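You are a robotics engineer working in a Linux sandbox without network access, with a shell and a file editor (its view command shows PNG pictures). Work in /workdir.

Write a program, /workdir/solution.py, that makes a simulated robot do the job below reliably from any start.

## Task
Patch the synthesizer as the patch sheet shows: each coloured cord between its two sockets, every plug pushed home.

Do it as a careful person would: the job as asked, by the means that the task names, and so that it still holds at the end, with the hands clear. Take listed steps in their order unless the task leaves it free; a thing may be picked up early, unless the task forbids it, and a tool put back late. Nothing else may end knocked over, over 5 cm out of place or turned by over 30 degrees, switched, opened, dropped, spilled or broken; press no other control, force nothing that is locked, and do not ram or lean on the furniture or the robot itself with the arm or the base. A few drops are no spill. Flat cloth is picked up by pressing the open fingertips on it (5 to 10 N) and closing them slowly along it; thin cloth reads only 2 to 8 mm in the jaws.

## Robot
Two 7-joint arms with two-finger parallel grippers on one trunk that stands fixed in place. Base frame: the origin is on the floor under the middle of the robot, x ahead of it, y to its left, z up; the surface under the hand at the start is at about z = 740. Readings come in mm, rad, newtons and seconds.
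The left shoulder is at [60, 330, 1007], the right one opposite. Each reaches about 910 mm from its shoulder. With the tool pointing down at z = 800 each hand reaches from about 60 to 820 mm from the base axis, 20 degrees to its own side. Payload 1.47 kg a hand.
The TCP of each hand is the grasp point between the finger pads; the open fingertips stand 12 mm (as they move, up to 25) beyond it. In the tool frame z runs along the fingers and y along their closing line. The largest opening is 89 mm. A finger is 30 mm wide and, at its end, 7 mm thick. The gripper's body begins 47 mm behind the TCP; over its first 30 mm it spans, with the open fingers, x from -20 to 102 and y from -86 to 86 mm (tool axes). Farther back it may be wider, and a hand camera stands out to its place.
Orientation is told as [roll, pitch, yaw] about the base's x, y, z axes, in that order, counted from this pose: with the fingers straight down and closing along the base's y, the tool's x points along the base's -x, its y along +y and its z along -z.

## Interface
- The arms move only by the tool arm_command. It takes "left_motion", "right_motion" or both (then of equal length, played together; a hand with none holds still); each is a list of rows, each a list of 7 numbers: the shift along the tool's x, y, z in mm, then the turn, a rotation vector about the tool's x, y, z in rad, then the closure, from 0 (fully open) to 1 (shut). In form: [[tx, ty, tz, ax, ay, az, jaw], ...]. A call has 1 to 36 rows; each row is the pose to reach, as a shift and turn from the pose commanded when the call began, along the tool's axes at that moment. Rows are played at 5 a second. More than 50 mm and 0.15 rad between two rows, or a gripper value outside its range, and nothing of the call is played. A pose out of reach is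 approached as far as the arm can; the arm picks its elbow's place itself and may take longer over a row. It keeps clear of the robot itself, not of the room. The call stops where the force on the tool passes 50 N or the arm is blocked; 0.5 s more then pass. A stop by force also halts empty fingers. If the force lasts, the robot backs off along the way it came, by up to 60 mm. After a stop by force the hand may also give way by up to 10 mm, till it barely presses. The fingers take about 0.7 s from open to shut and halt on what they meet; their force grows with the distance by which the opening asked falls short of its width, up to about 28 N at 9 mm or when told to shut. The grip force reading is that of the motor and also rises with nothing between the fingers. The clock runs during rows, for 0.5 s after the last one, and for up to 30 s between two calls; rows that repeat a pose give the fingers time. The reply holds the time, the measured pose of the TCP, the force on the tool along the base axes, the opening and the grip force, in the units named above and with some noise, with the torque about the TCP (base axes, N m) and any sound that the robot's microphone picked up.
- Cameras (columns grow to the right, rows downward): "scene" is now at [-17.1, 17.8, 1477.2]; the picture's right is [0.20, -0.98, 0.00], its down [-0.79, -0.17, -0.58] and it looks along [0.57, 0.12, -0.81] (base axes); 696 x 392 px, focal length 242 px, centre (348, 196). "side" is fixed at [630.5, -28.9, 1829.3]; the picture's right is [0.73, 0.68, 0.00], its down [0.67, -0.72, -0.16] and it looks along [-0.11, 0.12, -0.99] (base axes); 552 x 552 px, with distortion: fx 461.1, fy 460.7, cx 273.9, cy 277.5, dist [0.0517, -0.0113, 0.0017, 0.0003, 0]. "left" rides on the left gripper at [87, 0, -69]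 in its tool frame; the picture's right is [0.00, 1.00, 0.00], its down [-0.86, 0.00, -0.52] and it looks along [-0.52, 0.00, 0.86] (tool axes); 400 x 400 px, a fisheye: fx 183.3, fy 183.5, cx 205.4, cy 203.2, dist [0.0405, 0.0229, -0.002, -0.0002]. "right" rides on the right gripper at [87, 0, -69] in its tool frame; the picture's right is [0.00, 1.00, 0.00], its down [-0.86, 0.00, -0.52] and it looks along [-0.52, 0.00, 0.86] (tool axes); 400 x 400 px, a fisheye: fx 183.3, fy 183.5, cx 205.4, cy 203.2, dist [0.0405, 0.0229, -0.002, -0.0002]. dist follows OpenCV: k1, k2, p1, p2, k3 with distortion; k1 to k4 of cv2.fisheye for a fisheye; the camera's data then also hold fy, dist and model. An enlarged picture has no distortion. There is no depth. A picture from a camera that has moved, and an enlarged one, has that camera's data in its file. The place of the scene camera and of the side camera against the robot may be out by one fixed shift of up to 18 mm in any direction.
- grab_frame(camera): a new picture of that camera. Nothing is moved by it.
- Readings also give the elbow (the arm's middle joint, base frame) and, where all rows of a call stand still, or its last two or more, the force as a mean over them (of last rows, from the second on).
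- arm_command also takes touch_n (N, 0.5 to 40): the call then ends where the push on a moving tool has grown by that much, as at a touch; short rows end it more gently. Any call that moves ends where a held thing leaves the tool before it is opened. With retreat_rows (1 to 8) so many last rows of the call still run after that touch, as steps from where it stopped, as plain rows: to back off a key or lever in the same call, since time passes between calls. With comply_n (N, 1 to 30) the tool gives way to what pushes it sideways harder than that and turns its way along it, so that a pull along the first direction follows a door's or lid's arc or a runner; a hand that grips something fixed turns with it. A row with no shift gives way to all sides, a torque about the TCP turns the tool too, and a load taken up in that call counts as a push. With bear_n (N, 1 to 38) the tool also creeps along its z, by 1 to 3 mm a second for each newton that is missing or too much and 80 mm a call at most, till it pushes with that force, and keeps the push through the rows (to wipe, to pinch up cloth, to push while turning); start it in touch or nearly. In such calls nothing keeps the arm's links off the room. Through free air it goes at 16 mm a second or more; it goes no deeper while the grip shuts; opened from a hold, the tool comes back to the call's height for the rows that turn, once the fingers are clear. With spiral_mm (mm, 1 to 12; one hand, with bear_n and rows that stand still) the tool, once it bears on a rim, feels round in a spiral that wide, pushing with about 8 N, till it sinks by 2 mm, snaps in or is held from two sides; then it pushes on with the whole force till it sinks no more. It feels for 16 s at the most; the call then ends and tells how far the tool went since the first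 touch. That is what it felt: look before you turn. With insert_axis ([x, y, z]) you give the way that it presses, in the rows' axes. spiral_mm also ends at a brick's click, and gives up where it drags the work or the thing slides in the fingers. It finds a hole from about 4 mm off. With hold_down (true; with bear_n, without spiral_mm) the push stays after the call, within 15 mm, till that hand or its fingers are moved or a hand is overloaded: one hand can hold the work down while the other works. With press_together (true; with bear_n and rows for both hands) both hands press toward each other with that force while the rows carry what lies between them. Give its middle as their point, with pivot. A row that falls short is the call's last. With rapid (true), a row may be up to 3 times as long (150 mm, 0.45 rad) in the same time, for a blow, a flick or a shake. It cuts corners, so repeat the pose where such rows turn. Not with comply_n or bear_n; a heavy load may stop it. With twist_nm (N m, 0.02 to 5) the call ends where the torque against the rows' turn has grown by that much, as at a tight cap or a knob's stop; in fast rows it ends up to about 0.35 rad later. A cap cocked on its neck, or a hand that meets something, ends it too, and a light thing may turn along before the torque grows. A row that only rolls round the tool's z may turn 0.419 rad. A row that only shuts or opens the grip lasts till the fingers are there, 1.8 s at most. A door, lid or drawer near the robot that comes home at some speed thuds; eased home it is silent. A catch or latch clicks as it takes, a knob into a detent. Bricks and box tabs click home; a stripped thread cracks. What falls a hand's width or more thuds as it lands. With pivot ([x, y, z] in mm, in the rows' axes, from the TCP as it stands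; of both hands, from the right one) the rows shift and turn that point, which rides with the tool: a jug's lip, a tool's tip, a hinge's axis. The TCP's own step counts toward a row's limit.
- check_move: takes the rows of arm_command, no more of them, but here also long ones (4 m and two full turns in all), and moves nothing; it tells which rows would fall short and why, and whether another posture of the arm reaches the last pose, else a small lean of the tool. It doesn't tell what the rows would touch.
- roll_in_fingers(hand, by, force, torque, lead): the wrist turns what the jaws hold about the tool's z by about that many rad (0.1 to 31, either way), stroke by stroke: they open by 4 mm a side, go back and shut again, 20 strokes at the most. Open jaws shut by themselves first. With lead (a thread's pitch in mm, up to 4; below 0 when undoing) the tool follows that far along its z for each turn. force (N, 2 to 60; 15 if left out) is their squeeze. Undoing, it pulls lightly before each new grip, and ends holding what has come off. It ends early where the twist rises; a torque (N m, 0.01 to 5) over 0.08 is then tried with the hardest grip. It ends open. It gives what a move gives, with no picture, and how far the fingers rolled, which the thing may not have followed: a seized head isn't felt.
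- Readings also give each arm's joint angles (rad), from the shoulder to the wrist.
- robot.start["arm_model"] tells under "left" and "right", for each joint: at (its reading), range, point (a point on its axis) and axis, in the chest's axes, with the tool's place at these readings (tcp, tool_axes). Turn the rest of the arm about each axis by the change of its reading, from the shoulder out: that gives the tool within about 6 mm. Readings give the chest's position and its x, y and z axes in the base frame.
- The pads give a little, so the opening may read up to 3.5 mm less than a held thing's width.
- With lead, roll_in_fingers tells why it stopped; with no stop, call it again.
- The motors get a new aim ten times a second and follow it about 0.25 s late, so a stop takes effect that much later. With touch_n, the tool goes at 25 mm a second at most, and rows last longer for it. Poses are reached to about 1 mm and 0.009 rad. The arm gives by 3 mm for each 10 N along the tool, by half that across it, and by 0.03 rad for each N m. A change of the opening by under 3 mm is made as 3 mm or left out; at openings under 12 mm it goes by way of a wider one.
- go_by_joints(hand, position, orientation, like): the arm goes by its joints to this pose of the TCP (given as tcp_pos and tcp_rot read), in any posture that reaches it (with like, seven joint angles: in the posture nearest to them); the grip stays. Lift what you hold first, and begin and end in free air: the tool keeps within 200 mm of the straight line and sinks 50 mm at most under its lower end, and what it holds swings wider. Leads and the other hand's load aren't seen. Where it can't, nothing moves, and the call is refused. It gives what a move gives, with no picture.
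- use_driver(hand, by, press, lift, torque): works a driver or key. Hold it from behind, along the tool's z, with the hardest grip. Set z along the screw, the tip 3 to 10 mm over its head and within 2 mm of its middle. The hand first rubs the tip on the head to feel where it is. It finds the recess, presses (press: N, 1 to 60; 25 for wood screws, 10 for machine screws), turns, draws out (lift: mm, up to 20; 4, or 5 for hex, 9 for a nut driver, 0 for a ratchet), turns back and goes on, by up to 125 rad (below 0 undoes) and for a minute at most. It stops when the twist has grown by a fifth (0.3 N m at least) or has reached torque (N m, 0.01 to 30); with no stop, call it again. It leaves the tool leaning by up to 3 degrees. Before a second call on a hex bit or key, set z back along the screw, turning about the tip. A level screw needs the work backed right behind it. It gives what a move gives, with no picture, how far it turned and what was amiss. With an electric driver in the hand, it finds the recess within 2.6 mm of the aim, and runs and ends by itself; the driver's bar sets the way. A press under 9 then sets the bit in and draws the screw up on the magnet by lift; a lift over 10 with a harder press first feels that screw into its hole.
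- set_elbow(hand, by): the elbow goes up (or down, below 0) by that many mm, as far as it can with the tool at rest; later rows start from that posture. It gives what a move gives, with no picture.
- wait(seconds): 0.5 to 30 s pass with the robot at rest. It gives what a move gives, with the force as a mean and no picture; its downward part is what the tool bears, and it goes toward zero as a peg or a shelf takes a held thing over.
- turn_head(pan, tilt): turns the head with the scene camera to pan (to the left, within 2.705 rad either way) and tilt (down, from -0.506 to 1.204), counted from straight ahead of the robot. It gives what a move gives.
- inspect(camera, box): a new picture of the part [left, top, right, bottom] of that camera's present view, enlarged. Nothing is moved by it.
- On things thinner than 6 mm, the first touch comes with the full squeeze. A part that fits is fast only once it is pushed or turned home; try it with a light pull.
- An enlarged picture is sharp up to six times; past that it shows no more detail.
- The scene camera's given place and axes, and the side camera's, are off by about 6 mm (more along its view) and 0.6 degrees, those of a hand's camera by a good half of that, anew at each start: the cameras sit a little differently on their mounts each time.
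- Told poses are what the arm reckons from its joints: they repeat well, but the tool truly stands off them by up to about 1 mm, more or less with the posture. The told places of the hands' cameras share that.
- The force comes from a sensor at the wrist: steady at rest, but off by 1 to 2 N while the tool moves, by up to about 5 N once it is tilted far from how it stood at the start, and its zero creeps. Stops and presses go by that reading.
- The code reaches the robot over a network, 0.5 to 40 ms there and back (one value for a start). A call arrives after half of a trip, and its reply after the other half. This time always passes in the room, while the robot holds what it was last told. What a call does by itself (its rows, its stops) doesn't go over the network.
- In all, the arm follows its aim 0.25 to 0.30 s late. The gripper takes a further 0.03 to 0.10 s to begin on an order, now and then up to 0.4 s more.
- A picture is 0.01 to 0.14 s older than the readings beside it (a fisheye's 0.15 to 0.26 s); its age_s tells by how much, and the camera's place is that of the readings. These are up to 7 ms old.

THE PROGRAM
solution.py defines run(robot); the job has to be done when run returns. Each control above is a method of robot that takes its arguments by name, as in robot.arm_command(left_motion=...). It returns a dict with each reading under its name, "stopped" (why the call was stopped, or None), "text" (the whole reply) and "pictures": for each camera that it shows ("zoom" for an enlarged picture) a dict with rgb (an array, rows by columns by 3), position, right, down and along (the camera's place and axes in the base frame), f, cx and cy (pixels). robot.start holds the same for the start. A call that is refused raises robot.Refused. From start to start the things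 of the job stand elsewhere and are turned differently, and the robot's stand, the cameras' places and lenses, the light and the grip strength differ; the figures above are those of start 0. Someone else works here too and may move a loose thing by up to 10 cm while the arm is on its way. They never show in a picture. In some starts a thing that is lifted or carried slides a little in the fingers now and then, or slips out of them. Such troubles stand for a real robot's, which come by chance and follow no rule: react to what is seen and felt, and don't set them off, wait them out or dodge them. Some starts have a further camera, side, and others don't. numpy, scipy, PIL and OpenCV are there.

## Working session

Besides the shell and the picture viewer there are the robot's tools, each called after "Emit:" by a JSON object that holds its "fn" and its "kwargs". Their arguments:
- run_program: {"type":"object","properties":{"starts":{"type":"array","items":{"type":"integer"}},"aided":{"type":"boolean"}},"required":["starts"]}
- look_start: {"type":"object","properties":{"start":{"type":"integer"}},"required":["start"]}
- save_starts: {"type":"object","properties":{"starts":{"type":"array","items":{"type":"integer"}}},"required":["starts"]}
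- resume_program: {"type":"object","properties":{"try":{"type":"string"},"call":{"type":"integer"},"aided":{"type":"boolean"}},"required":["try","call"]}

Start 0 reads:
t: 0.0
left_tcp_pos: [409.0, 216.2, 1089.0]
left_tcp_rot: [0.0, -0.002, -0.002]
left_contact_force: [0.0, 0.0, 0.0]
left_moment: [0.0, 0.0, 0.0]
left_gripper_width: 88.8
left_finger_force: 0.1
left_joint angles: [1.482, -0.653, -0.82, 2.037, -0.461, 1.583, -2.372]
left_elbow: [85.1, 482.1, 1262.1]
right_tcp_pos: [450.7, -103.8, 1019.4]
right_tcp_rot: [-0.002, 0.002, 0.002]
right_contact_force: [0.0, 0.0, 0.0]
right_moment: [0.0, 0.0, 0.0]
right_gripper_width: 88.8
right_finger_force: 0.1
right_joint angles: [0.534, -0.087, -0.009, 1.988, -0.002, 1.243, -2.618]
right_elbow: [82.9, -316.9, 1303.0]
chest position: [-0.1, -0.0, 1006.9]
chest axes: [[1.0, -0.0004, 0.0], [0.0004, 1.0, 0.0], [0.0, 0.0, 1.0]]
head pan, tilt: [0.206, 0.948]
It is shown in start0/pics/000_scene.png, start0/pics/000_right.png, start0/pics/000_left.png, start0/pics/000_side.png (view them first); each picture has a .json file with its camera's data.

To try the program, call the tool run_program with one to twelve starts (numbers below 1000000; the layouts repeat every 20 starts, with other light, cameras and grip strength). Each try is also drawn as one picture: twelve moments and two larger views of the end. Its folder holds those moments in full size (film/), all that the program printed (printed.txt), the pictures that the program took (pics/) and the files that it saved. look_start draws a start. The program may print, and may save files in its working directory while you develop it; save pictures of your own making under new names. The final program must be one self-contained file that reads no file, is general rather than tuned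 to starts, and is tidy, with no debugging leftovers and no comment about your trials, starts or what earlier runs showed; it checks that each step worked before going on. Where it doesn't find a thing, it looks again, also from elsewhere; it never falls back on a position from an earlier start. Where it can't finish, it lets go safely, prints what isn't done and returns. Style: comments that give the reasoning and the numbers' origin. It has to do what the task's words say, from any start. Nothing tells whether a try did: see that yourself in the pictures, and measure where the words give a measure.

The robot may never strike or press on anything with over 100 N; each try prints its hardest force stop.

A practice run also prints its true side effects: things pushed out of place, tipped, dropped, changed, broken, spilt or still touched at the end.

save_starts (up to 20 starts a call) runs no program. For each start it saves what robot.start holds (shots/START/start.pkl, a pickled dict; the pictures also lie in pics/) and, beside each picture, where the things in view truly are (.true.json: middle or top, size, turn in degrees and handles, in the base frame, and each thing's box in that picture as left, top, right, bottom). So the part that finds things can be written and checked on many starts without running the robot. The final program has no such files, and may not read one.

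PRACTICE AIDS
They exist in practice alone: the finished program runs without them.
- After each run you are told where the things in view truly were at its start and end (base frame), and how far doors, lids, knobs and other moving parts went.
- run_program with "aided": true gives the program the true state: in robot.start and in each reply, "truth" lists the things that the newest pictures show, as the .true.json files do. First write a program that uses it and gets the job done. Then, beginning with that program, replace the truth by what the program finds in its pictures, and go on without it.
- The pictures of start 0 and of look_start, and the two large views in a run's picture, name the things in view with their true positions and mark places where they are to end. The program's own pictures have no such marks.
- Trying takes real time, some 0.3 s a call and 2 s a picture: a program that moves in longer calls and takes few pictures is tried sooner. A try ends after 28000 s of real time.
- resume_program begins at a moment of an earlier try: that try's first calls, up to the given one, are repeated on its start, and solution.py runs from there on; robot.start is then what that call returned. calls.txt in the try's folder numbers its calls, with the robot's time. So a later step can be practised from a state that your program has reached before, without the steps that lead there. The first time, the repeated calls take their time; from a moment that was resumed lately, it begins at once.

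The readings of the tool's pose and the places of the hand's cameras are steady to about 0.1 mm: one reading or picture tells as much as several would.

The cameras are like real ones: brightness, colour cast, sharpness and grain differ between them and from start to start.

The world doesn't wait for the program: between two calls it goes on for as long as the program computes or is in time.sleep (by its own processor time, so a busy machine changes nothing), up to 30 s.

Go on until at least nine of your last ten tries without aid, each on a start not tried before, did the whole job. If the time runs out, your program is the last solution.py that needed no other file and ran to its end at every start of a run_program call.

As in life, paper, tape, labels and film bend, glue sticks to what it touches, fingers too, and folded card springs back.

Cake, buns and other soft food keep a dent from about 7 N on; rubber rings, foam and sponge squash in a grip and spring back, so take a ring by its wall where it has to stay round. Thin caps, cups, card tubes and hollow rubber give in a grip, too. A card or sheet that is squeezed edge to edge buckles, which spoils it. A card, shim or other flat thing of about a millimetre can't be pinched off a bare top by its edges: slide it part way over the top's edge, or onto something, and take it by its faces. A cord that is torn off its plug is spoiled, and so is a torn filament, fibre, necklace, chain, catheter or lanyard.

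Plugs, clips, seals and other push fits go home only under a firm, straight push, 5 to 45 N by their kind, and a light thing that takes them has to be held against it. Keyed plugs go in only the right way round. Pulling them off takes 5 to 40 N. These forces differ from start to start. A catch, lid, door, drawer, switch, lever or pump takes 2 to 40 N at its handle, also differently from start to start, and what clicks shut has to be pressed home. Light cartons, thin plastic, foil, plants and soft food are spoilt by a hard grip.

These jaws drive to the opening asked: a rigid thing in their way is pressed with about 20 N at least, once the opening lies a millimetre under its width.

```bash
cd /workdir; ls -laR . | head -50; cat start0/pics/*.json; nproc; free -g; python3 -c "import cv2, scipy, numpy; print(cv2.__version__, scipy.__version__, numpy.__version__)"
```

```text
.:
total 16
drwxr-xr-x  4 agent agent 4096 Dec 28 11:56 .
drwxr-xr-x 22 root  root  4096 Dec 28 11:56 ..
drwxr-xr-x  2 agent agent 4096 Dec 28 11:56 pics
drwxr-xr-x  3 agent agent 4096 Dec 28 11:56 start0

./pics:
total 8
drwxr-xr-x 2 agent agent 4096 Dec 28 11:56 .
drwxr-xr-x 4 agent agent 4096 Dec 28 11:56 ..

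./start0:
total 12
drwxr-xr-x 3 agent agent 4096 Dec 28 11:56 .
drwxr-xr-x 4 agent agent 4096 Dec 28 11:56 ..
drwxr-xr-x 2 agent agent 4096 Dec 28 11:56 pics

./start0/pics:
total 1352
drwxr-xr-x 2 agent agent   4096 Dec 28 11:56 .
drwxr-xr-x 3 agent agent   4096 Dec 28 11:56 ..
-rw-r--r-- 1 agent agent    269 Jan  1  1970 000_left.json
-rw-r--r-- 1 agent agent 254230 Jan  1  1970 000_left.png
-rw-r--r-- 1 agent agent    271 Jan  1  1970 000_right.json
-rw-r--r-- 1 agent agent 229903 Jan  1  1970 000_right.png
-rw-r--r-- 1 agent agent    193 Jan  1  1970 000_scene.json
-rw-r--r-- 1 agent agent 378128 Jan  1  1970 000_scene.png
-rw-r--r-- 1 agent agent    272 Jan  1  1970 000_side.json
-rw-r--r-- 1 agent agent 484811 Jan  1  1970 000_side.png
{"position": [321.6, 215.7, 1158.7], "right": [0.0015, 1.0, 0.0012], "down": [0.8554, -0.0018, 0.5179], "along": [0.5179, 0.0003, -0.8554], "f": 183.3, "cx": 205.4, "cy": 203.2, "fy": 183.5, "dist": [0.0405, 0.0229, -0.002, -0.0002], "model": "fisheye", "age_s": 0.193}{"position": [364.0, -104.4, 1089.3], "right": [-0.0013, 1.0, -0.0004], "down": [0.8567, 0.0013, 0.5158], "along": [0.5158, 0.0003, -0.8567], "f": 183.3, "cx": 205.4, "cy": 203.2, "fy": 183.5, "dist": [0.0405, 0.0229, -0.002, -0.0002], "model": "fisheye", "age_s": 0.156}{"position": [-17.1, 17.8, 1477.2], "right": [0.2045, -0.9789, 0.0], "down": [-0.7946, -0.166, -0.584], "along": [0.5717, 0.1194, -0.8118], "f": 241.7, "cx": 348.0, "cy": 196.0, "age_s": 0.048}{"position": [630.5, -28.9, 1829.3], "right": [0.7317, 0.6816, 0.0], "down": [0.6729, -0.7224, -0.159], "along": [-0.1084, 0.1163, -0.9873], "f": 461.1, "cx": 273.9, "cy": 277.5, "fy": 460.7, "dist": [0.0517, -0.0113, 0.0017, 0.0003, 0], "model": "radial", "age_s": 0.044}2
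               total        used        free      shared  buff/cache   available
Mem:               3           0           3           0           0           3
Swap:              0           0           0
4.12.0 1.16.1 2.3.5
```

View /workdir/start0/pics/000_scene.png

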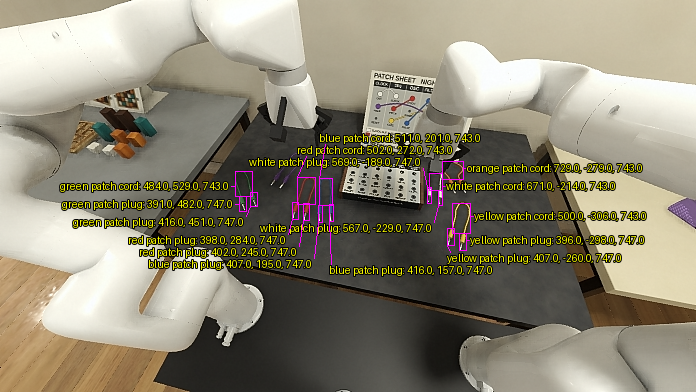

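View /workdir/start0/pics/000_right.png

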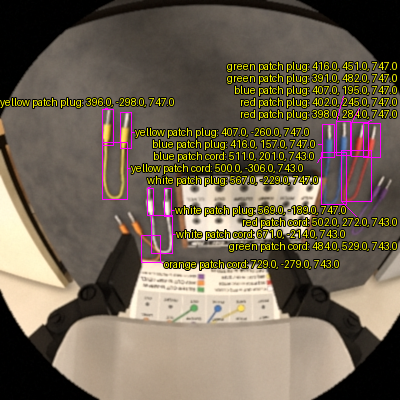

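View /workdir/start0/pics/000_left.png

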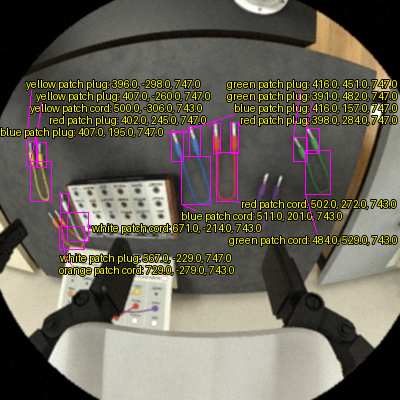

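View /workdir/start0/pics/000_side.png

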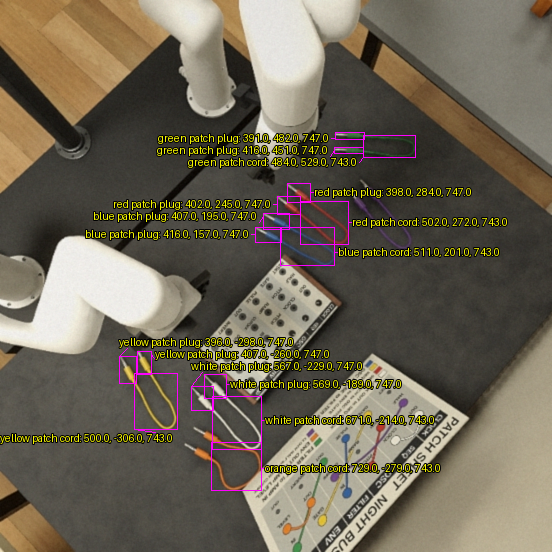

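Emit:
{"fn": "save_starts", "kwargs": {"starts": [0,1,2,3,4,5,6,7,8,9,10,11,12,13,14,15,16,17,18,19]}}

```text
shots/0: start.pkl, pics/000_scene.true.json, pics/000_right.true.json, pics/000_left.true.json, pics/000_side.true.json
shots/1: start.pkl, pics/000_scene.true.json, pics/000_right.true.json, pics/000_left.true.json, pics/000_side.true.json
shots/2: start.pkl, pics/000_scene.true.json, pics/000_right.true.json, pics/000_left.true.json, pics/000_side.true.json
shots/3: start.pkl, pics/000_scene.true.json, pics/000_right.true.json, pics/000_left.true.json, pics/000_side.true.json
shots/4: start.pkl, pics/000_scene.true.json, pics/000_right.true.json, pics/000_left.true.json, pics/000_side.true.json
shots/5: start.pkl, pics/000_scene.true.json, pics/000_right.true.json, pics/000_left.true.json, pics/000_side.true.json
shots/6: start.pkl, pics/000_scene.true.json, pics/000_right.true.json, pics/000_left.true.json, pics/000_side.true.json
shots/7: start.pkl, pics/000_scene.true.json, pics/000_right.true.json, pics/000_left.true.json, pics/000_side.true.json
shots/8: start.pkl, pics/000_scene.true.json, pics/000_right.true.json, pics/000_left.true.json, pics/000_side.true.json
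shots/9: start.pkl, pics/000_scene.true.json, pics/000_right.true.json, pics/000_left.true.json, pics/000_side.true.json
shots/10: start.pkl, pics/000_scene.true.json, pics/000_right.true.json, pics/000_left.true.json, pics/000_side.true.json
shots/11: start.pkl, pics/000_scene.true.json, pics/000_right.true.json, pics/000_left.true.json, pics/000_side.true.json
shots/12: start.pkl, pics/000_scene.true.json, pics/000_right.true.json, pics/000_left.true.json, pics/000_side.true.json
shots/13: start.pkl, pics/000_scene.true.json, pics/000_right.true.json, pics/000_left.true.json, pics/000_side.true.json
shots/14: start.pkl, pics/000_scene.true.json, pics/000_right.true.json, pics/000_left.true.json, pics/000_side.true.json
shots/15: start.pkl, pics/000_scene.true.json, pics/000_right.true.json, pics/000_left.true.json, pics/000_side.true.json
shots/16: start.pkl, pics/000_scene.true.json, pics/000_right.true.json, pics/000_left.true.json, pics/000_side.true.json
shots/17: start.pkl, pics/000_scene.true.json, pics/000_right.true.json, pics/000_left.true.json, pics/000_side.true.json
shots/18: start.pkl, pics/000_scene.true.json, pics/000_right.true.json, pics/000_left.true.json, pics/000_side.true.json
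shots/19: start.pkl, pics/000_scene.true.json, pics/000_right.true.json, pics/000_left.true.json, pics/000_side.true.json
```

```bash
cd /workdir; ls -R shots/0; cat shots/0/pics/000_scene.true.json; echo; python3 -c "
import pickle
d=pickle.load(open('shots/0/start.pkl','rb'))
for k,v in d.items():
    if k=='pictures':
        for c,p in v.items(): print(c,{kk:(vv if kk!='rgb' else vv.shape) for kk,vv in p.items()})
    else: print(k,':',v)
"
```

```text
shots/0:
pics
start.pkl

shots/0/pics:
000_left.json
000_left.png
000_left.true.json
000_right.json
000_right.png
000_right.true.json
000_scene.json
000_scene.png
000_scene.true.json
000_side.json
000_side.png
000_side.true.json
{"time_s": 0.0, "things": [{"name": "white patch cord", "centre": [671.0, -214.0, 743.0], "corners": [[724.0, -233.0, 742.0], [727.0, -204.0, 742.0], [602.0, -190.0, 747.0], [600.0, -230.0, 747.0]], "top_z": 747.0, "box": [429, 173, 442, 190]}, {"name": "white patch plug", "centre": [569.0, -189.0, 747.0], "size": [14.0, 14.0, 70.0], "yaw": -93.0, "tilt": 90, "foot_top_z": [740.0, 754.0], "box": [427, 187, 431, 203]}, {"name": "white patch plug", "centre": [567.0, -229.0, 747.0], "size": [14.0, 14.0, 70.0], "yaw": -93.0, "tilt": 90, "foot_top_z": [740.0, 754.0], "box": [438, 190, 442, 205]}, {"name": "red patch cord", "centre": [502.0, 272.0, 743.0], "corners": [[434.0, 247.0, 747.0], [558.0, 259.0, 742.0], [554.0, 292.0, 742.0], [431.0, 287.0, 747.0]], "top_z": 747.0, "box": [297, 177, 315, 204]}, {"name": "red patch plug", "centre": [398.0, 284.0, 747.0], "size": [14.0, 14.0, 70.0], "yaw": -85.0, "tilt": 90, "foot_top_z": [740.0, 754.0], "box": [292, 202, 298, 219]}, {"name": "red patch plug", "centre": [402.0, 245.0, 747.0], "size": [14.0, 14.0, 70.0], "yaw": -86.0, "tilt": 90, "foot_top_z":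 [740.0, 754.0], "box": [303, 203, 309, 220]}, {"name": "yellow patch cord", "centre": [500.0, -306.0, 743.0], "corners": [[550.0, -332.0, 742.0], [556.0, -305.0, 742.0], [438.0, -268.0, 747.0], [428.0, -307.0, 747.0]], "top_z": 747.0, "box": [452, 203, 470, 233]}, {"name": "yellow patch plug", "centre": [407.0, -260.0, 747.0], "size": [14.0, 14.0, 70.0], "yaw": -105.0, "tilt": 90, "foot_top_z": [740.0, 754.0], "box": [447, 228, 454, 245]}, {"name": "yellow patch plug", "centre": [396.0, -298.0, 747.0], "size": [14.0, 14.0, 70.0], "yaw": -105.0, "tilt": 90, "foot_top_z": [740.0, 754.0], "box": [459, 233, 466, 250]}, {"name": "blue patch cord", "centre": [511.0, 201.0, 743.0], "corners": [[448.0, 165.0, 747.0], [571.0, 201.0, 742.0], [564.0, 229.0, 742.0], [439.0, 203.0, 747.0]], "top_z": 747.0, "box": [319, 178, 332, 205]}, {"name": "blue patch plug", "centre": [407.0, 195.0, 747.0], "size": [14.0, 14.0, 70.0], "yaw": -76.0, "tilt": 90, "foot_top_z": [740.0, 754.0], "box": [318, 205, 322, 222]}, {"name": "blue patch plug", "centre": [416.0, 157.0, 747.0], "size": [14.0, 14.0, 70.0], "yaw": -76.0, "tilt": 90, "foot_top_z": [740.0, 754.0], "box": [329, 204, 333, 221]}, {"name": "green patch cord", "centre": [484.0, 529.0, 743.0], "corners": [[442.0, 471.0, 747.0], [537.0, 550.0, 742.0], [520.0, 574.0, 742.0], [417.0, 502.0, 747.0]], "top_z": 747.0, "box": [235, 171, 252, 196]}, {"name": "green patch plug", "centre": [391.0, 482.0, 747.0], "size": [14.0, 14.0, 70.0], "yaw": -52.0, "tilt": 90, "foot_top_z": [740.0, 754.0], "box": [239, 196, 246, 211]}, {"name": "green patch plug", "centre": [416.0, 451.0, 747.0], "size": [14.0, 14.0, 70.0], "yaw": -52.0, "tilt": 90, "foot_top_z": [740.0, 754.0], "box": [250, 192, 257, 206]}, {"name": "orange patch cord", "centre": [729.0, -279.0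, 743.0], "corners": [[673.0, -308.0, 747.0], [769.0, -294.0, 742.0], [744.0, -233.0, 742.0], [663.0, -270.0, 747.0]], "top_z": 747.0, "box": [442, 161, 463, 179]}]}
stopped : None
text : t: 0.0
left_tcp_pos: [409.0, 216.2, 1089.0]
left_tcp_rot: [0.0, -0.002, -0.002]
left_contact_force: [0.0, 0.0, 0.0]
left_moment: [0.0, 0.0, 0.0]
left_gripper_width: 88.8
left_finger_force: 0.1
left_joint angles: [1.482, -0.653, -0.82, 2.037, -0.461, 1.583, -2.372]
left_elbow: [85.1, 482.1, 1262.1]
right_tcp_pos: [450.7, -103.8, 1019.4]
right_tcp_rot: [-0.002, 0.002, 0.002]
right_contact_force: [0.0, 0.0, 0.0]
right_moment: [0.0, 0.0, 0.0]
right_gripper_width: 88.8
right_finger_force: 0.1
right_joint angles: [0.534, -0.087, -0.009, 1.988, -0.002, 1.243, -2.618]
right_elbow: [82.9, -316.9, 1303.0]
chest position: [-0.1, -0.0, 1006.9]
chest axes: [[1.0, -0.0004, 0.0], [0.0004, 1.0, 0.0], [0.0, 0.0, 1.0]]
head pan, tilt: [0.206, 0.948]
t : 0.0
left_tcp_pos : [409.0, 216.2, 1089.0]
left_tcp_rot : [0.0, -0.002, -0.002]
left_contact_force : [0.0, 0.0, 0.0]
left_moment : [0.0, 0.0, 0.0]
left_gripper_width : 88.8
left_finger_force : 0.1
left_joint angles : [1.482, -0.653, -0.82, 2.037, -0.461, 1.583, -2.372]
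left_elbow : [85.1, 482.1, 1262.1]
right_tcp_pos : [450.7, -103.8, 1019.4]
right_tcp_rot : [-0.002, 0.002, 0.002]
right_contact_force : [0.0, 0.0, 0.0]
right_moment : [0.0, 0.0, 0.0]
right_gripper_width : 88.8
right_finger_force : 0.1
right_joint angles : [0.534, -0.087, -0.009, 1.988, -0.002, 1.243, -2.618]
right_elbow : [82.9, -316.9, 1303.0]
chest position : [-0.1, -0.0, 1006.9]
chest axes : [[1.0, -0.0004, 0.0], [0.0004, 1.0, 0.0], [0.0, 0.0, 1.0]]
head pan, tilt : [0.206, 0.948]
scene {'position': array([ -17.1,   17.8, 1477.2]), 'right': array([ 0.2045, -0.9789,  0.    ]), 'down': array([-0.7946, -0.166 , -0.584 ]), 'along': array([ 0.5717,  0.1194, -0.8118]), 'f': 241.7, 'cx': 348.0, 'cy': 196.0, 'age_s': 0.048, 'rgb': (392, 696, 3)}
right {'position': array([ 364. , -104.4, 1089.3]), 'right': array([-1.3e-03,  1.0e+00, -4.0e-04]), 'down': array([0.8567, 0.0013, 0.5158]), 'along': array([ 5.158e-01,  3.000e-04, -8.567e-01]), 'f': 183.3, 'cx': 205.4, 'cy': 203.2, 'fy': 183.5, 'dist': array([ 0.0405,  0.0229, -0.002 , -0.0002]), 'model': 'fisheye', 'age_s': 0.156, 'rgb': (400, 400, 3)}
left {'position': array([ 321.6,  215.7, 1158.7]), 'right': array([0.0015, 1.    , 0.0012]), 'down': array([ 0.8554, -0.0018,  0.5179]), 'along': array([ 5.179e-01,  3.000e-04, -8.554e-01]), 'f': 183.3, 'cx': 205.4, 'cy': 203.2, 'fy': 183.5, 'dist': array([ 0.0405,  0.0229, -0.002 , -0.0002]), 'model': 'fisheye', 'age_s': 0.193, 'rgb': (400, 400, 3)}
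side {'position': array([ 630.5,  -28.9, 1829.3]), 'right': array([0.7317, 0.6816, 0.    ]), 'down': array([ 0.6729, -0.7224, -0.159 ]), 'along': array([-0.1084,  0.1163, -0.9873]), 'f': 461.1, 'cx': 273.9, 'cy': 277.5, 'fy': 460.7, 'dist': array([ 0.0517, -0.0113,  0.0017,  0.0003,  0.    ]), 'model': 'radial', 'age_s': 0.044, 'rgb': (552, 552, 3)}
arm_model : {'left': {'at': [1.48231, -0.6524, -0.81961, 2.03645, -0.46094, 1.58354, -2.37173], 'range': [[-3.05433, 3.05433], [-2.02458, 2.05949], [-3.05433, 3.05433], [-0.05236, 3.15905], [-3.05433, 3.05433], [-1.65806, 3.10669], [-3.05433, 3.05433]], 'point': [[60.0, 330.0, 0.0], [60.0, 330.0, 0.0], [44.3, 507.2, 232.8], [85.0, 482.2, 254.6], [354.0, 269.0, 328.6], [354.0, 269.0, 328.6], [408.7, 216.1, 231.7]], 'axis': [[0.0, 0.0, -1.0], [0.9961, 0.0885, 0.0], [0.0537, -0.6047, -0.7947], [0.6284, 0.6389, -0.4437], [-0.7175, 0.6964, -0.0134], [0.6965, 0.7176, 0.0012], [-0.0014, -0.0004, 1.0]], 'slides': [False, False, False, False, False, False, False], 'tcp': [408.9, 216.2, 81.9], 'tool_axes': [[-1.0, 0.0007, -0.0014], [0.0007, 1.0, 0.0004], [0.0014, 0.0004, -1.0]]}, 'right': {'at': [0.5339, -0.08779, -0.00803, 1.98723, -0.00105, 1.24337, -2.6173], 'range': [[-3.05433, 3.05433], [-2.02458, 2.05949], [-3.05433, 3.05433], [-0.05236, 3.15905], [-3.05433, 3.05433], [-1.65806, 3.10669], [-3.05433, 3.05433]], 'point': [[60.0, -330.0, 0.0], [60.0, -330.0, 0.0], [37.9, -343.1, 291.9], [83.1, -316.8, 296.5], [385.1, -141.5, 259.3], [385.1, -141.5, 259.3], [450.7, -103.5, 162.2]], 'axis': [[0.0, 0.0, 1.0], [-0.5088, 0.8609, 0.0], [-0.0755, -0.0446, 0.9961], [-0.5019, 0.8649, 0.0007], [0.8185, 0.4753, -0.3228], [-0.5022, 0.8647, -0.0003], [-0.0009, -0.0009, -1.0]], 'slides': [False, False, False, False, False, False, False], 'tcp': [450.6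, -103.6, 12.4], 'tool_axes': [[-1.0, -0.0019, 0.0009], [-0.0019, 1.0, -0.0009], [-0.0009, -0.0009, -1.0]]}}
```

```bash
cd /workdir; mkdir -p dev; cat > dev/sheet.py <<'E'
import pickle, cv2, numpy as np, json
for g in range(5):
    ims=[]
    for s in range(g*4,g*4+4):
        d=pickle.load(open(f'shots/{s}/start.pkl','rb'))
        ims.append(d['pictures']['scene']['rgb'])
    im=np.vstack([np.hstack(ims[:2]),np.hstack(ims[2:])])
    cv2.imwrite(f'dev/sc{g}.png',im[:,:,::-1])
for s in range(20):
    d=pickle.load(open(f'shots/{s}/start.pkl','rb'))
    print(s,list(d['pictures']),d['left_tcp_pos'],d['left_tcp_rot'],d['right_tcp_pos'],d['right_tcp_rot'],d['chest position'],d['head pan, tilt'], d['pictures']['scene']['position'], d['pictures']['scene']['f'], d['pictures']['left']['f'])
    T={}
    for c in d['pictures']:
        for t in json.load(open(f'shots/{s}/pics/000_{c}.true.json'))['things']:
            T[(t['name'],tuple(t['centre']))]=t
    for k,t in sorted(T.items()):
        if 'cord' not in k[0]: print('    ',k,t.get('yaw'),t.get('size') if 'plug' not in k[0] else '', t.get('tilt'))
E
python3 dev/sheet.py
```

```text
0 ['scene', 'right', 'left', 'side'] [409.0, 216.2, 1089.0] [0.0, -0.002, -0.002] [450.7, -103.8, 1019.4] [-0.002, 0.002, 0.002] [-0.1, -0.0, 1006.9] [0.206, 0.948] [ -17.1   17.8 1477.2] 241.7 183.3
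     ('blue patch plug', (407.0, 195.0, 747.0)) -76.0  90
     ('blue patch plug', (416.0, 157.0, 747.0)) -76.0  90
     ('green patch plug', (391.0, 482.0, 747.0)) -52.0  90
     ('green patch plug', (416.0, 451.0, 747.0)) -52.0  90
     ('red patch plug', (398.0, 284.0, 747.0)) -85.0  90
     ('red patch plug', (402.0, 245.0, 747.0)) -86.0  90
     ('white patch plug', (567.0, -229.0, 747.0)) -93.0  90
     ('white patch plug', (569.0, -189.0, 747.0)) -93.0  90
     ('yellow patch plug', (396.0, -298.0, 747.0)) -105.0  90
     ('yellow patch plug', (407.0, -260.0, 747.0)) -105.0  90
1 ['scene', 'right', 'left', 'side'] [435.7, 157.1, 1003.6] [0.001, 0.0, 0.002] [482.8, -228.1, 1009.1] [0.0, 0.0, 0.0] [-0.0, -0.1, 1007.0] [-0.002, 0.941] [-1.4700e+01 -1.0000e-01  1.4778e+03] 286.4 183.3
     ('blue patch plug', (409.0, 119.0, 747.0)) -90.0  90
     ('blue patch plug', (409.0, 159.0, 747.0)) -90.0  90
     ('green patch plug', (598.0, 470.0, 747.0)) -59.0  90
     ('green patch plug', (619.0, 436.0, 747.0)) -59.0  90
     ('red patch plug', (432.0, 301.0, 747.0)) -63.0  90
     ('red patch plug', (450.0, 265.0, 747.0)) -63.0  90
     ('white patch plug', (417.0, -135.0, 747.0)) -101.0  90
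     ('white patch plug', (424.0, -96.0, 747.0)) -101.0  90
     ('yellow patch plug', (581.0, -424.0, 747.0)) -87.0  90
     ('yellow patch plug', (582.0, -464.0, 747.0)) -88.0  90
2 ['scene', 'right', 'left', 'side'] [389.4, 249.1, 1083.6] [0.0, 0.0, -0.003] [435.9, -156.1, 1058.6] [0.0, -0.002, -0.002] [0.2, -0.1, 1007.1] [0.07, 0.89] [ -11.2    6.4 1482.1] 297.6 183.3
     ('blue patch plug', (703.0, 274.0, 747.0)) -89.0  90
     ('blue patch plug', (704.0, 234.0, 747.0)) -89.0  90
     ('green patch plug', (630.0, 504.0, 747.0)) -94.0  90
     ('green patch plug', (633.0, 543.0, 747.0)) -94.0  90
     ('red patch plug', (464.0, 312.0, 747.0)) -72.0  90
     ('red patch plug', (476.0, 274.0, 747.0)) -72.0  90
     ('white patch plug', (557.0, -138.0, 747.0)) -74.0  90
     ('white patch plug', (568.0, -176.0, 747.0)) -74.0  90
     ('yellow patch plug', (538.0, -356.0, 747.0)) -125.0  90
     ('yellow patch plug', (561.0, -324.0, 747.0)) -125.0  90
3 ['scene', 'right', 'left', 'side'] [404.3, 225.7, 1074.5] [0.0, 0.0, 0.0] [445.5, -124.5, 1043.6] [0.0, 0.0, 0.0] [-0.1, -0.1, 1006.8] [-0.021, 0.867] [  -9.3   -2.  1484.3] 235.4 183.3
     ('blue patch plug', (573.0, 234.0, 747.0)) -94.0  90
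     ('blue patch plug', (576.0, 274.0, 747.0)) -94.0  90
     ('green patch plug', (503.0, 421.0, 747.0)) -83.0  90
     ('green patch plug', (508.0, 381.0, 747.0)) -83.0  90
     ('red patch plug', (715.0, 282.0, 747.0)) -101.0  90
     ('red patch plug', (723.0, 321.0, 747.0)) -101.0  90
     ('white patch plug', (566.0, -224.0, 747.0)) -98.0  90
     ('white patch plug', (572.0, -184.0, 747.0)) -98.0  90
     ('yellow patch plug', (542.0, -328.0, 747.0)) -60.0  90
     ('yellow patch plug', (562.0, -362.0, 747.0)) -60.0  90
4 ['scene', 'right', 'left', 'side'] [434.6, 160.6, 1074.5] [-0.001, -0.003, 0.002] [414.7, -206.0, 1035.5] [-0.002, -0.002, -0.002] [0.2, 0.0, 1007.0] [-0.042, 0.949] [ -15.4   -3.6 1477. ] 235.2 183.3
     ('blue patch plug', (391.0, 87.0, 747.0)) -106.0  90
     ('blue patch plug', (402.0, 125.0, 747.0)) -106.0  90
     ('green patch plug', (399.0, 412.0, 747.0)) -89.0  90
     ('green patch plug', (400.0, 372.0, 747.0)) -89.0  90
     ('red patch plug', (506.0, 325.0, 747.0)) -84.0  90
     ('red patch plug', (511.0, 284.0, 747.0)) -83.0  91
     ('white patch plug', (531.0, -230.0, 747.0)) -101.0  90
     ('white patch plug', (539.0, -190.0, 747.0)) -100.0  90
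     ('yellow patch plug', (541.0, -427.0, 747.0)) -124.0  90
     ('yellow patch plug', (563.0, -394.0, 747.0)) -124.0  90
5 ['scene', 'right', 'left', 'side'] [423.7, 186.1, 1012.6] [0.0, 0.0, 0.0] [431.5, -167.7, 1064.1] [0.0, -0.002, -0.002] [-0.1, 0.1, 1007.1] [-0.052, 0.873] [  -9.8   -4.8 1483.8] 249.6 183.3
     ('blue patch plug', (527.0, 215.0, 747.0)) -80.0  90
     ('blue patch plug', (534.0, 175.0, 747.0)) -80.0  90
     ('green patch plug', (550.0, 406.0, 747.0)) -96.0  88
     ('green patch plug', (554.0, 442.0, 747.0)) -93.0  90
     ('red patch plug', (549.0, 342.0, 747.0)) -60.0  90
     ('red patch plug', (573.0, 308.0, 747.0)) -61.0  90
     ('white patch plug', (506.0, -189.0, 747.0)) -115.0  90
     ('white patch plug', (523.0, -152.0, 747.0)) -115.0  90
     ('yellow patch plug', (516.0, -338.0, 747.0)) -96.0  90
     ('yellow patch plug', (520.0, -299.0, 747.0)) -96.0  90
6 ['scene', 'right', 'left', 'side'] [496.2, 85.3, 1018.6] [0.0, 0.0, 0.0] [418.2, -332.2, 1051.7] [0.002, 0.0, 0.002] [-0.1, 0.1, 1007.0] [-0.134, 0.916] [ -13.7  -12.  1479.9] 280.3 183.3
     ('blue patch plug', (572.0, 60.0, 747.0)) -110.0  90
     ('blue patch plug', (586.0, 97.0, 747.0)) -110.0  90
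     ('green patch plug', (438.0, 268.0, 747.0)) -112.0  90
     ('green patch plug', (479.0, 320.0, 747.0)) -124.0  90
     ('red patch plug', (458.0, 157.0, 747.0)) -56.0  89
     ('red patch plug', (484.0, 130.0, 747.0)) -55.0  90
     ('white patch plug', (558.0, -375.0, 747.0)) -100.0  90
     ('white patch plug', (565.0, -336.0, 747.0)) -100.0  90
     ('yellow patch plug', (539.0, -575.0, 747.0)) -124.0  90
     ('yellow patch plug', (561.0, -542.0, 747.0)) -124.0  90
7 ['scene', 'right', 'left', 'side'] [437.5, 238.8, 1024.3] [0.0, 0.002, 0.0] [443.5, -133.4, 1061.9] [0.0, 0.0, 0.0] [0.1, -0.0, 1006.9] [0.061, 0.864] [  -9.2    5.7 1484.7] 321.1 183.3
     ('blue patch plug', (662.0, 253.0, 747.0)) -91.0  90
     ('blue patch plug', (662.0, 293.0, 747.0)) -91.0  90
     ('green patch plug', (703.0, 512.0, 747.0)) -89.0  90
     ('green patch plug', (704.0, 472.0, 747.0)) -89.0  90
     ('red patch plug', (500.0, 343.0, 747.0)) -93.0  90
     ('red patch plug', (502.0, 383.0, 747.0)) -93.0  90
     ('white patch plug', (528.0, -169.0, 747.0)) -111.0  90
     ('white patch plug', (542.0, -132.0, 747.0)) -111.0  90
     ('yellow patch plug', (572.0, -351.0, 747.0)) -95.0  90
     ('yellow patch plug', (576.0, -312.0, 747.0)) -95.0  90
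8 ['scene', 'right', 'left', 'side'] [445.4, 126.0, 1061.7] [0.0, 0.0, 0.0] [362.4, -148.1, 1091.4] [0.004, -0.002, 0.0] [0.2, 0.1, 1007.1] [-0.089, 0.901] [ -12.    -8.1 1481.4] 243.2 183.3
     ('blue patch plug', (582.0, 127.0, 747.0)) -120.0  90
     ('blue patch plug', (602.0, 161.0, 747.0)) -120.0  90
     ('green patch plug', (512.0, 411.0, 747.0)) -84.0  90
     ('green patch plug', (516.0, 371.0, 747.0)) -84.0  90
     ('red patch plug', (701.0, 184.0, 747.0)) -94.0  90
     ('red patch plug', (703.0, 224.0, 747.0)) -93.0  90
     ('white patch plug', (523.0, -293.0, 747.0)) -53.0  90
     ('white patch plug', (546.0, -325.0, 747.0)) -54.0  90
     ('yellow patch plug', (706.0, -476.0, 747.0)) -105.0  90
     ('yellow patch plug', (716.0, -438.0, 747.0)) -105.0  90
9 ['scene', 'right', 'left', 'side'] [375.1, 577.3, 1080.8] [0.0, -0.002, 0.0] [411.0, -213.0, 1067.0] [0.0, 0.0, 0.0] [-0.2, -0.0, 1007.0] [-0.012, 0.846] [-7.9000e+00 -1.2000e+00  1.4863e+03] 251.9 183.3
     ('blue patch plug', (695.0, 108.0, 747.0)) -89.0  90
     ('blue patch plug', (695.0, 148.0, 747.0)) -89.0  90
     ('green patch plug', (591.0, 385.0, 747.0)) -121.0  90
     ('green patch plug', (612.0, 420.0, 747.0)) -121.0  90
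     ('red patch plug', (557.0, 187.0, 747.0)) -96.0  90
     ('red patch plug', (562.0, 227.0, 747.0)) -96.0  90
     ('white patch plug', (647.0, -310.0, 747.0)) -104.0  90
     ('white patch plug', (656.0, -271.0, 747.0)) -104.0  90
     ('yellow patch plug', (704.0, -532.0, 747.0)) -99.0  90
     ('yellow patch plug', (710.0, -493.0, 747.0)) -99.0  90
10 ['scene', 'right', 'left', 'side'] [444.0, 129.8, 1044.7] [0.0, 0.0, -0.002] [416.9, -202.0, 1072.9] [0.0, 0.002, -0.002] [0.1, 0.0, 1007.0] [0.058, 0.939] [ -14.7    5.1 1477.8] 322.8 183.3
     ('blue patch plug', (628.0, 152.0, 747.0)) -91.0  90
     ('blue patch plug', (628.0, 192.0, 747.0)) -90.0  90
     ('green patch plug', (658.0, 445.0, 747.0)) -61.0  90
     ('green patch plug', (677.0, 410.0, 747.0)) -61.0  90
     ('red patch plug', (429.0, 189.0, 747.0)) -71.0  90
     ('red patch plug', (442.0, 151.0, 747.0)) -71.0  90
     ('white patch plug', (552.0, -281.0, 747.0)) -93.0  90
     ('white patch plug', (554.0, -242.0, 747.0)) -93.0  90
     ('yellow patch plug', (588.0, -402.0, 747.0)) -61.0  90
     ('yellow patch plug', (607.0, -436.0, 747.0)) -61.0  90
11 ['scene', 'right', 'left', 'side'] [410.9, 212.6, 1040.1] [0.0, 0.0, -0.002] [376.3, -108.4, 1066.8] [0.002, -0.002, -0.002] [0.1, 0.0, 1007.0] [-0.042, 0.874] [  -9.9   -3.8 1483.7] 240.5 183.3
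     ('blue patch plug', (585.0, 247.0, 747.0)) -103.0  90
     ('blue patch plug', (594.0, 286.0, 747.0)) -103.0  90
     ('green patch plug', (503.0, 375.0, 747.0)) -56.0  90
     ('green patch plug', (525.0, 343.0, 747.0)) -56.0  90
     ('red patch plug', (748.0, 332.0, 747.0)) -73.0  90
     ('red patch plug', (759.0, 294.0, 747.0)) -73.0  90
     ('white patch plug', (635.0, -191.0, 747.0)) -80.0  90
     ('white patch plug', (641.0, -230.0, 747.0)) -80.0  90
     ('yellow patch plug', (503.0, -390.0, 747.0)) -111.0  90
     ('yellow patch plug', (517.0, -352.0, 747.0)) -111.0  90
12 ['scene', 'right', 'left', 'side'] [419.3, 196.6, 1037.5] [0.002, 0.0, -0.001] [415.4, -204.1, 1077.2] [0.0, 0.0, 0.0] [0.0, -0.0, 1006.9] [-0.005, 0.885] [-1.0500e+01 -5.0000e-01  1.4828e+03] 257.0 183.3
     ('blue patch plug', (670.0, 192.0, 747.0)) -86.0  90
     ('blue patch plug', (673.0, 152.0, 747.0)) -86.0  90
     ('green patch plug', (665.0, 409.0, 747.0)) -119.0  90
     ('green patch plug', (684.0, 443.0, 747.0)) -119.0  90
     ('red patch plug', (473.0, 145.0, 747.0)) -59.0  90
     ('red patch plug', (493.0, 111.0, 747.0)) -59.0  90
     ('white patch plug', (522.0, -223.0, 747.0)) -83.0  90
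     ('white patch plug', (527.0, -263.0, 747.0)) -83.0  90
     ('yellow patch plug', (627.0, -469.0, 747.0)) -92.0  90
     ('yellow patch plug', (628.0, -430.0, 747.0)) -92.0  90
13 ['scene', 'right', 'left', 'side'] [420.9, 192.6, 1075.6] [0.0, 0.002, -0.002] [379.8, -95.4, 1093.4] [0.0, 0.0, 0.0] [-0.1, 0.0, 1007.0] [0.014, 0.906] [-1.2000e+01  1.3000e+00  1.4809e+03] 311.2 183.3
     ('blue patch plug', (458.0, 233.0, 747.0)) -128.0  90
     ('blue patch plug', (483.0, 264.0, 747.0)) -128.0  90
     ('green patch plug', (549.0, 511.0, 747.0)) -75.0  90
     ('green patch plug', (559.0, 473.0, 747.0)) -75.0  90
     ('red patch plug', (619.0, 246.0, 748.0)) 87.0  93
     ('red patch plug', (632.0, 284.0, 747.0)) 53.0  90
     ('white patch plug', (507.0, -234.0, 747.0)) -90.0  90
     ('white patch plug', (507.0, -194.0, 747.0)) -90.0  90
     ('yellow patch plug', (471.0, -371.0, 747.0)) -78.0  90
     ('yellow patch plug', (479.0, -410.0, 747.0)) -78.0  90
14 ['scene', 'right', 'left', 'side'] [419.8, 194.8, 1027.3] [0.0, 0.0, -0.002] [443.9, -130.7, 1008.0] [0.0, 0.0, 0.0] [0.1, 0.1, 1007.0] [0.047, 0.831] [  -6.9    4.5 1487.7] 265.5 183.3
     ('blue patch plug', (587.0, 252.0, 747.0)) -78.0  90
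     ('blue patch plug', (595.0, 213.0, 747.0)) -78.0  90
     ('green patch plug', (716.0, 488.0, 747.0)) -80.0  90
     ('green patch plug', (723.0, 449.0, 747.0)) -80.0  90
     ('red patch plug', (649.0, 332.0, 747.0)) -88.0  90
     ('red patch plug', (650.0, 292.0, 747.0)) -89.0  90
     ('white patch plug', (737.0, -228.0, 747.0)) -95.0  90
     ('white patch plug', (740.0, -189.0, 747.0)) -94.0  90
     ('yellow patch plug', (648.0, -359.0, 747.0)) -61.0  90
     ('yellow patch plug', (668.0, -394.0, 747.0)) -61.0  90
15 ['scene', 'right', 'left', 'side'] [448.6, 113.3, 1018.7] [0.0, 0.0, -0.002] [416.4, -202.4, 1048.4] [0.002, -0.002, -0.002] [0.0, -0.1, 1007.2] [-0.065, 0.948] [ -15.4   -5.5 1477.2] 256.9 183.3
     ('blue patch plug', (481.0, 140.0, 747.0)) -93.0  90
     ('blue patch plug', (483.0, 180.0, 747.0)) -93.0  90
     ('green patch plug', (418.0, 363.0, 747.0)) -106.0  90
     ('green patch plug', (429.0, 401.0, 747.0)) -106.0  90
     ('red patch plug', (619.0, 222.0, 747.0)) -72.0  90
     ('red patch plug', (631.0, 184.0, 747.0)) -72.0  90
     ('white patch plug', (557.0, -287.0, 747.0)) -87.0  90
     ('white patch plug', (559.0, -327.0, 747.0)) -87.0  90
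     ('yellow patch plug', (593.0, -506.0, 747.0)) -123.0  90
     ('yellow patch plug', (615.0, -472.0, 747.0)) -123.0  90
16 ['scene', 'right', 'left', 'side'] [442.3, 136.0, 1002.4] [0.0, 0.0, -0.002] [426.8, -178.6, 1068.0] [0.0, 0.0, -0.002] [-0.1, 0.0, 1006.9] [0.068, 0.906] [ -12.3    6.2 1480.8] 314.5 183.3
     ('blue patch plug', (596.0, 167.0, 747.0)) -110.0  90
     ('blue patch plug', (609.0, 205.0, 747.0)) -110.0  91
     ('green patch plug', (473.0, 427.0, 747.0)) -116.0  90
     ('green patch plug', (490.0, 463.0, 747.0)) -116.0  90
     ('red patch plug', (455.0, 176.0, 747.0)) -108.0  90
     ('red patch plug', (467.0, 213.0, 747.0)) -108.0  90
     ('white patch plug', (579.0, -220.0, 747.0)) -85.0  90
     ('white patch plug', (583.0, -260.0, 747.0)) -85.0  90
     ('yellow patch plug', (516.0, -439.0, 747.0)) -120.0  90
     ('yellow patch plug', (536.0, -404.0, 747.0)) -120.0  90
17 ['scene', 'right', 'left', 'side'] [484.4, 225.1, 998.3] [0.0, -0.002, 0.0] [416.2, -202.2, 1056.5] [0.0, 0.0, -0.002] [-0.1, 0.0, 1006.9] [0.017, 0.852] [  -8.2    1.7 1485.9] 243.2 183.3
     ('blue patch plug', (623.0, 155.0, 747.0)) -90.0  90
     ('blue patch plug', (623.0, 195.0, 747.0)) -90.0  90
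     ('green patch plug', (518.0, 312.0, 747.0)) -71.0  90
     ('green patch plug', (531.0, 275.0, 747.0)) -71.0  90
     ('red patch plug', (629.0, 228.0, 747.0)) -95.0  90
     ('red patch plug', (633.0, 268.0, 747.0)) -95.0  90
     ('white patch plug', (651.0, -273.0, 747.0)) -92.0  90
     ('white patch plug', (653.0, -233.0, 747.0)) -91.0  90
     ('yellow patch plug', (691.0, -426.0, 747.0)) -74.0  90
     ('yellow patch plug', (702.0, -464.0, 747.0)) -74.0  90
18 ['scene', 'right', 'left', 'side'] [414.4, 206.1, 1049.1] [0.0, 0.0, 0.0] [368.0, -132.8, 1072.1] [-0.003, 0.0, 0.002] [0.0, -0.1, 1007.1] [0.075, 0.916] [ -13.2    6.6 1479.9] 240.7 183.3
     ('blue patch plug', (535.0, 193.0, 747.0)) -61.0  90
     ('blue patch plug', (555.0, 158.0, 747.0)) -61.0  90
     ('green patch plug', (664.0, 447.0, 747.0)) -80.0  90
     ('green patch plug', (671.0, 407.0, 747.0)) -80.0  90
     ('red patch plug', (640.0, 282.0, 747.0)) -88.0  90
     ('red patch plug', (641.0, 242.0, 747.0)) -88.0  90
     ('white patch plug', (622.0, -280.0, 747.0)) -93.0  90
     ('white patch plug', (624.0, -240.0, 747.0)) -93.0  90
     ('yellow patch plug', (447.0, -353.0, 747.0)) -100.0  90
     ('yellow patch plug', (453.0, -314.0, 747.0)) -100.0  90
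19 ['scene', 'right', 'left', 'side'] [373.5, 117.9, 1087.0] [0.0, 0.0, -0.002] [361.5, -288.9, 1086.2] [0.0, 0.0, 0.0] [0.2, 0.0, 1007.1] [-0.061, 0.862] [  -9.1   -5.7 1484.8] 320.5 183.3
     ('blue patch plug', (492.0, -28.0, 747.0)) -113.0  90
     ('blue patch plug', (508.0, 8.0, 747.0)) -109.0  90
     ('green patch plug', (505.0, 343.0, 747.0)) -88.0  90
     ('green patch plug', (506.0, 303.0, 747.0)) -88.0  90
     ('red patch plug', (498.0, 93.0, 747.0)) -100.0  90
     ('red patch plug', (505.0, 132.0, 747.0)) -100.0  90
     ('white patch plug', (658.0, -342.0, 747.0)) -87.0  90
     ('white patch plug', (659.0, -381.0, 747.0)) -87.0  90
     ('yellow patch plug', (693.0, -510.0, 747.0)) -64.0  90
     ('yellow patch plug', (711.0, -545.0, 747.0)) -64.0  90
```

View /workdir/dev/sc0.png

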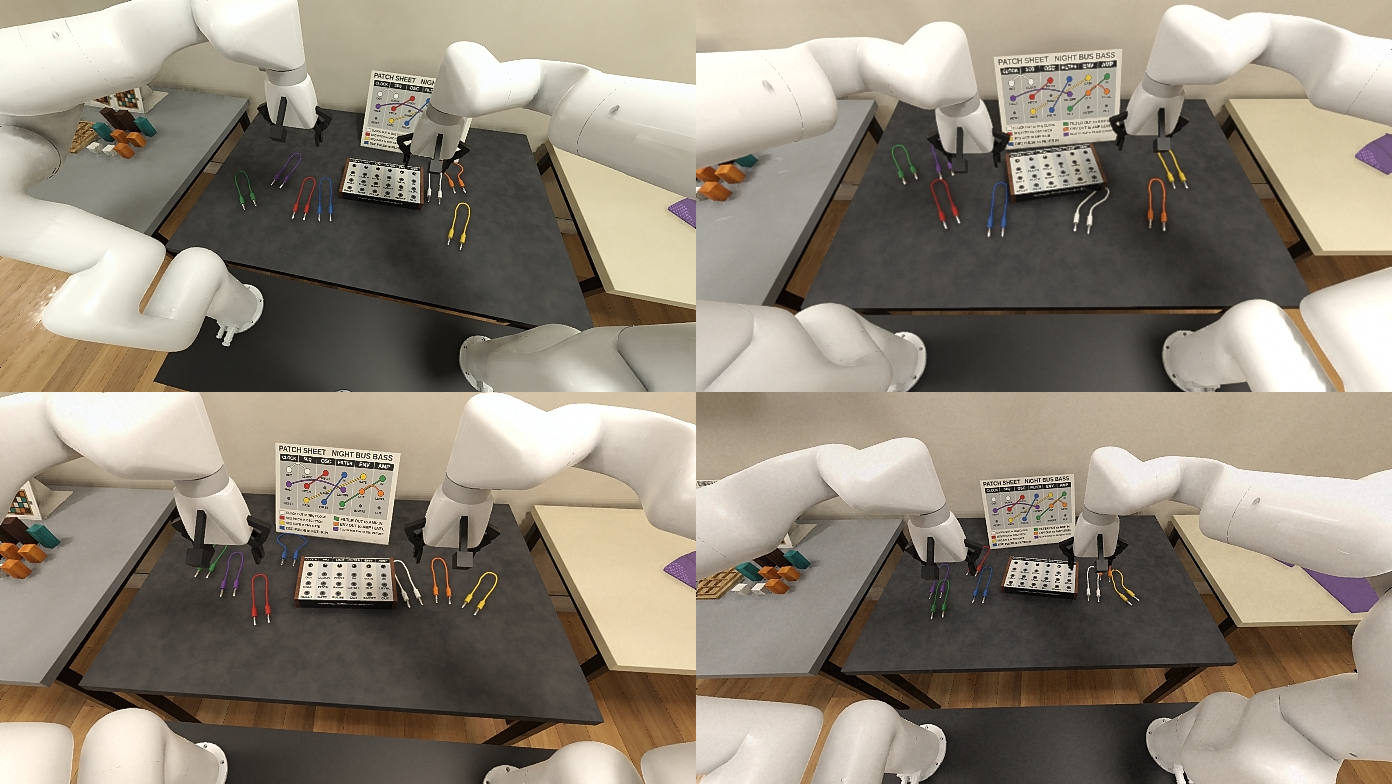

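View /workdir/dev/sc1.png

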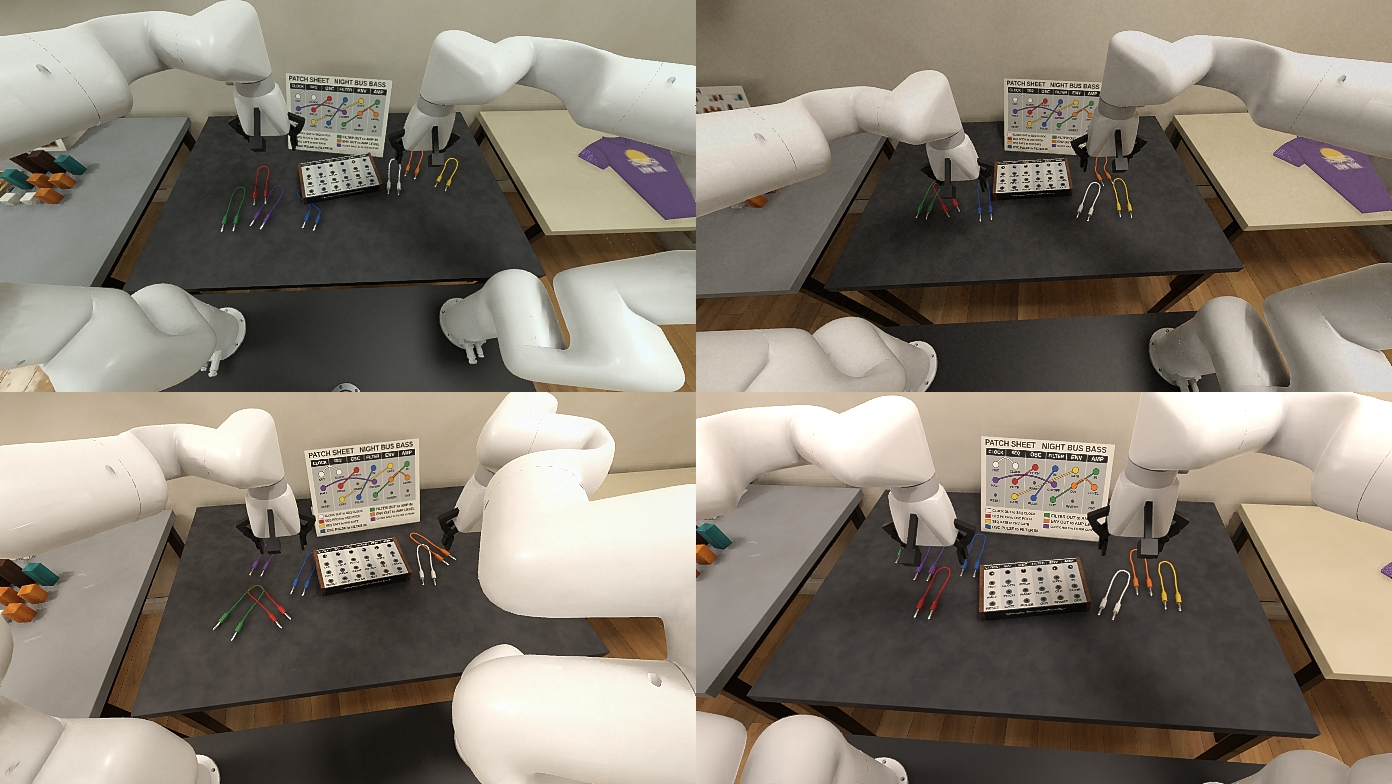

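```bash
cd /workdir; python3 -c "
import json,glob,collections
C=collections.Counter()
for f in glob.glob('shots/*/pics/*.true.json'):
    d=json.load(open(f))
    for k in d: C['key '+k]+=1
    for t in d['things']: C[t['name']]+=1
print(C)"
```

```text
Counter({'white patch plug': 160, 'red patch plug': 160, 'yellow patch plug': 160, 'blue patch plug': 160, 'green patch plug': 160, 'key time_s': 80, 'key things': 80, 'white patch cord': 80, 'red patch cord': 80, 'yellow patch cord': 80, 'blue patch cord': 80, 'green patch cord': 80, 'orange patch cord': 80})
```

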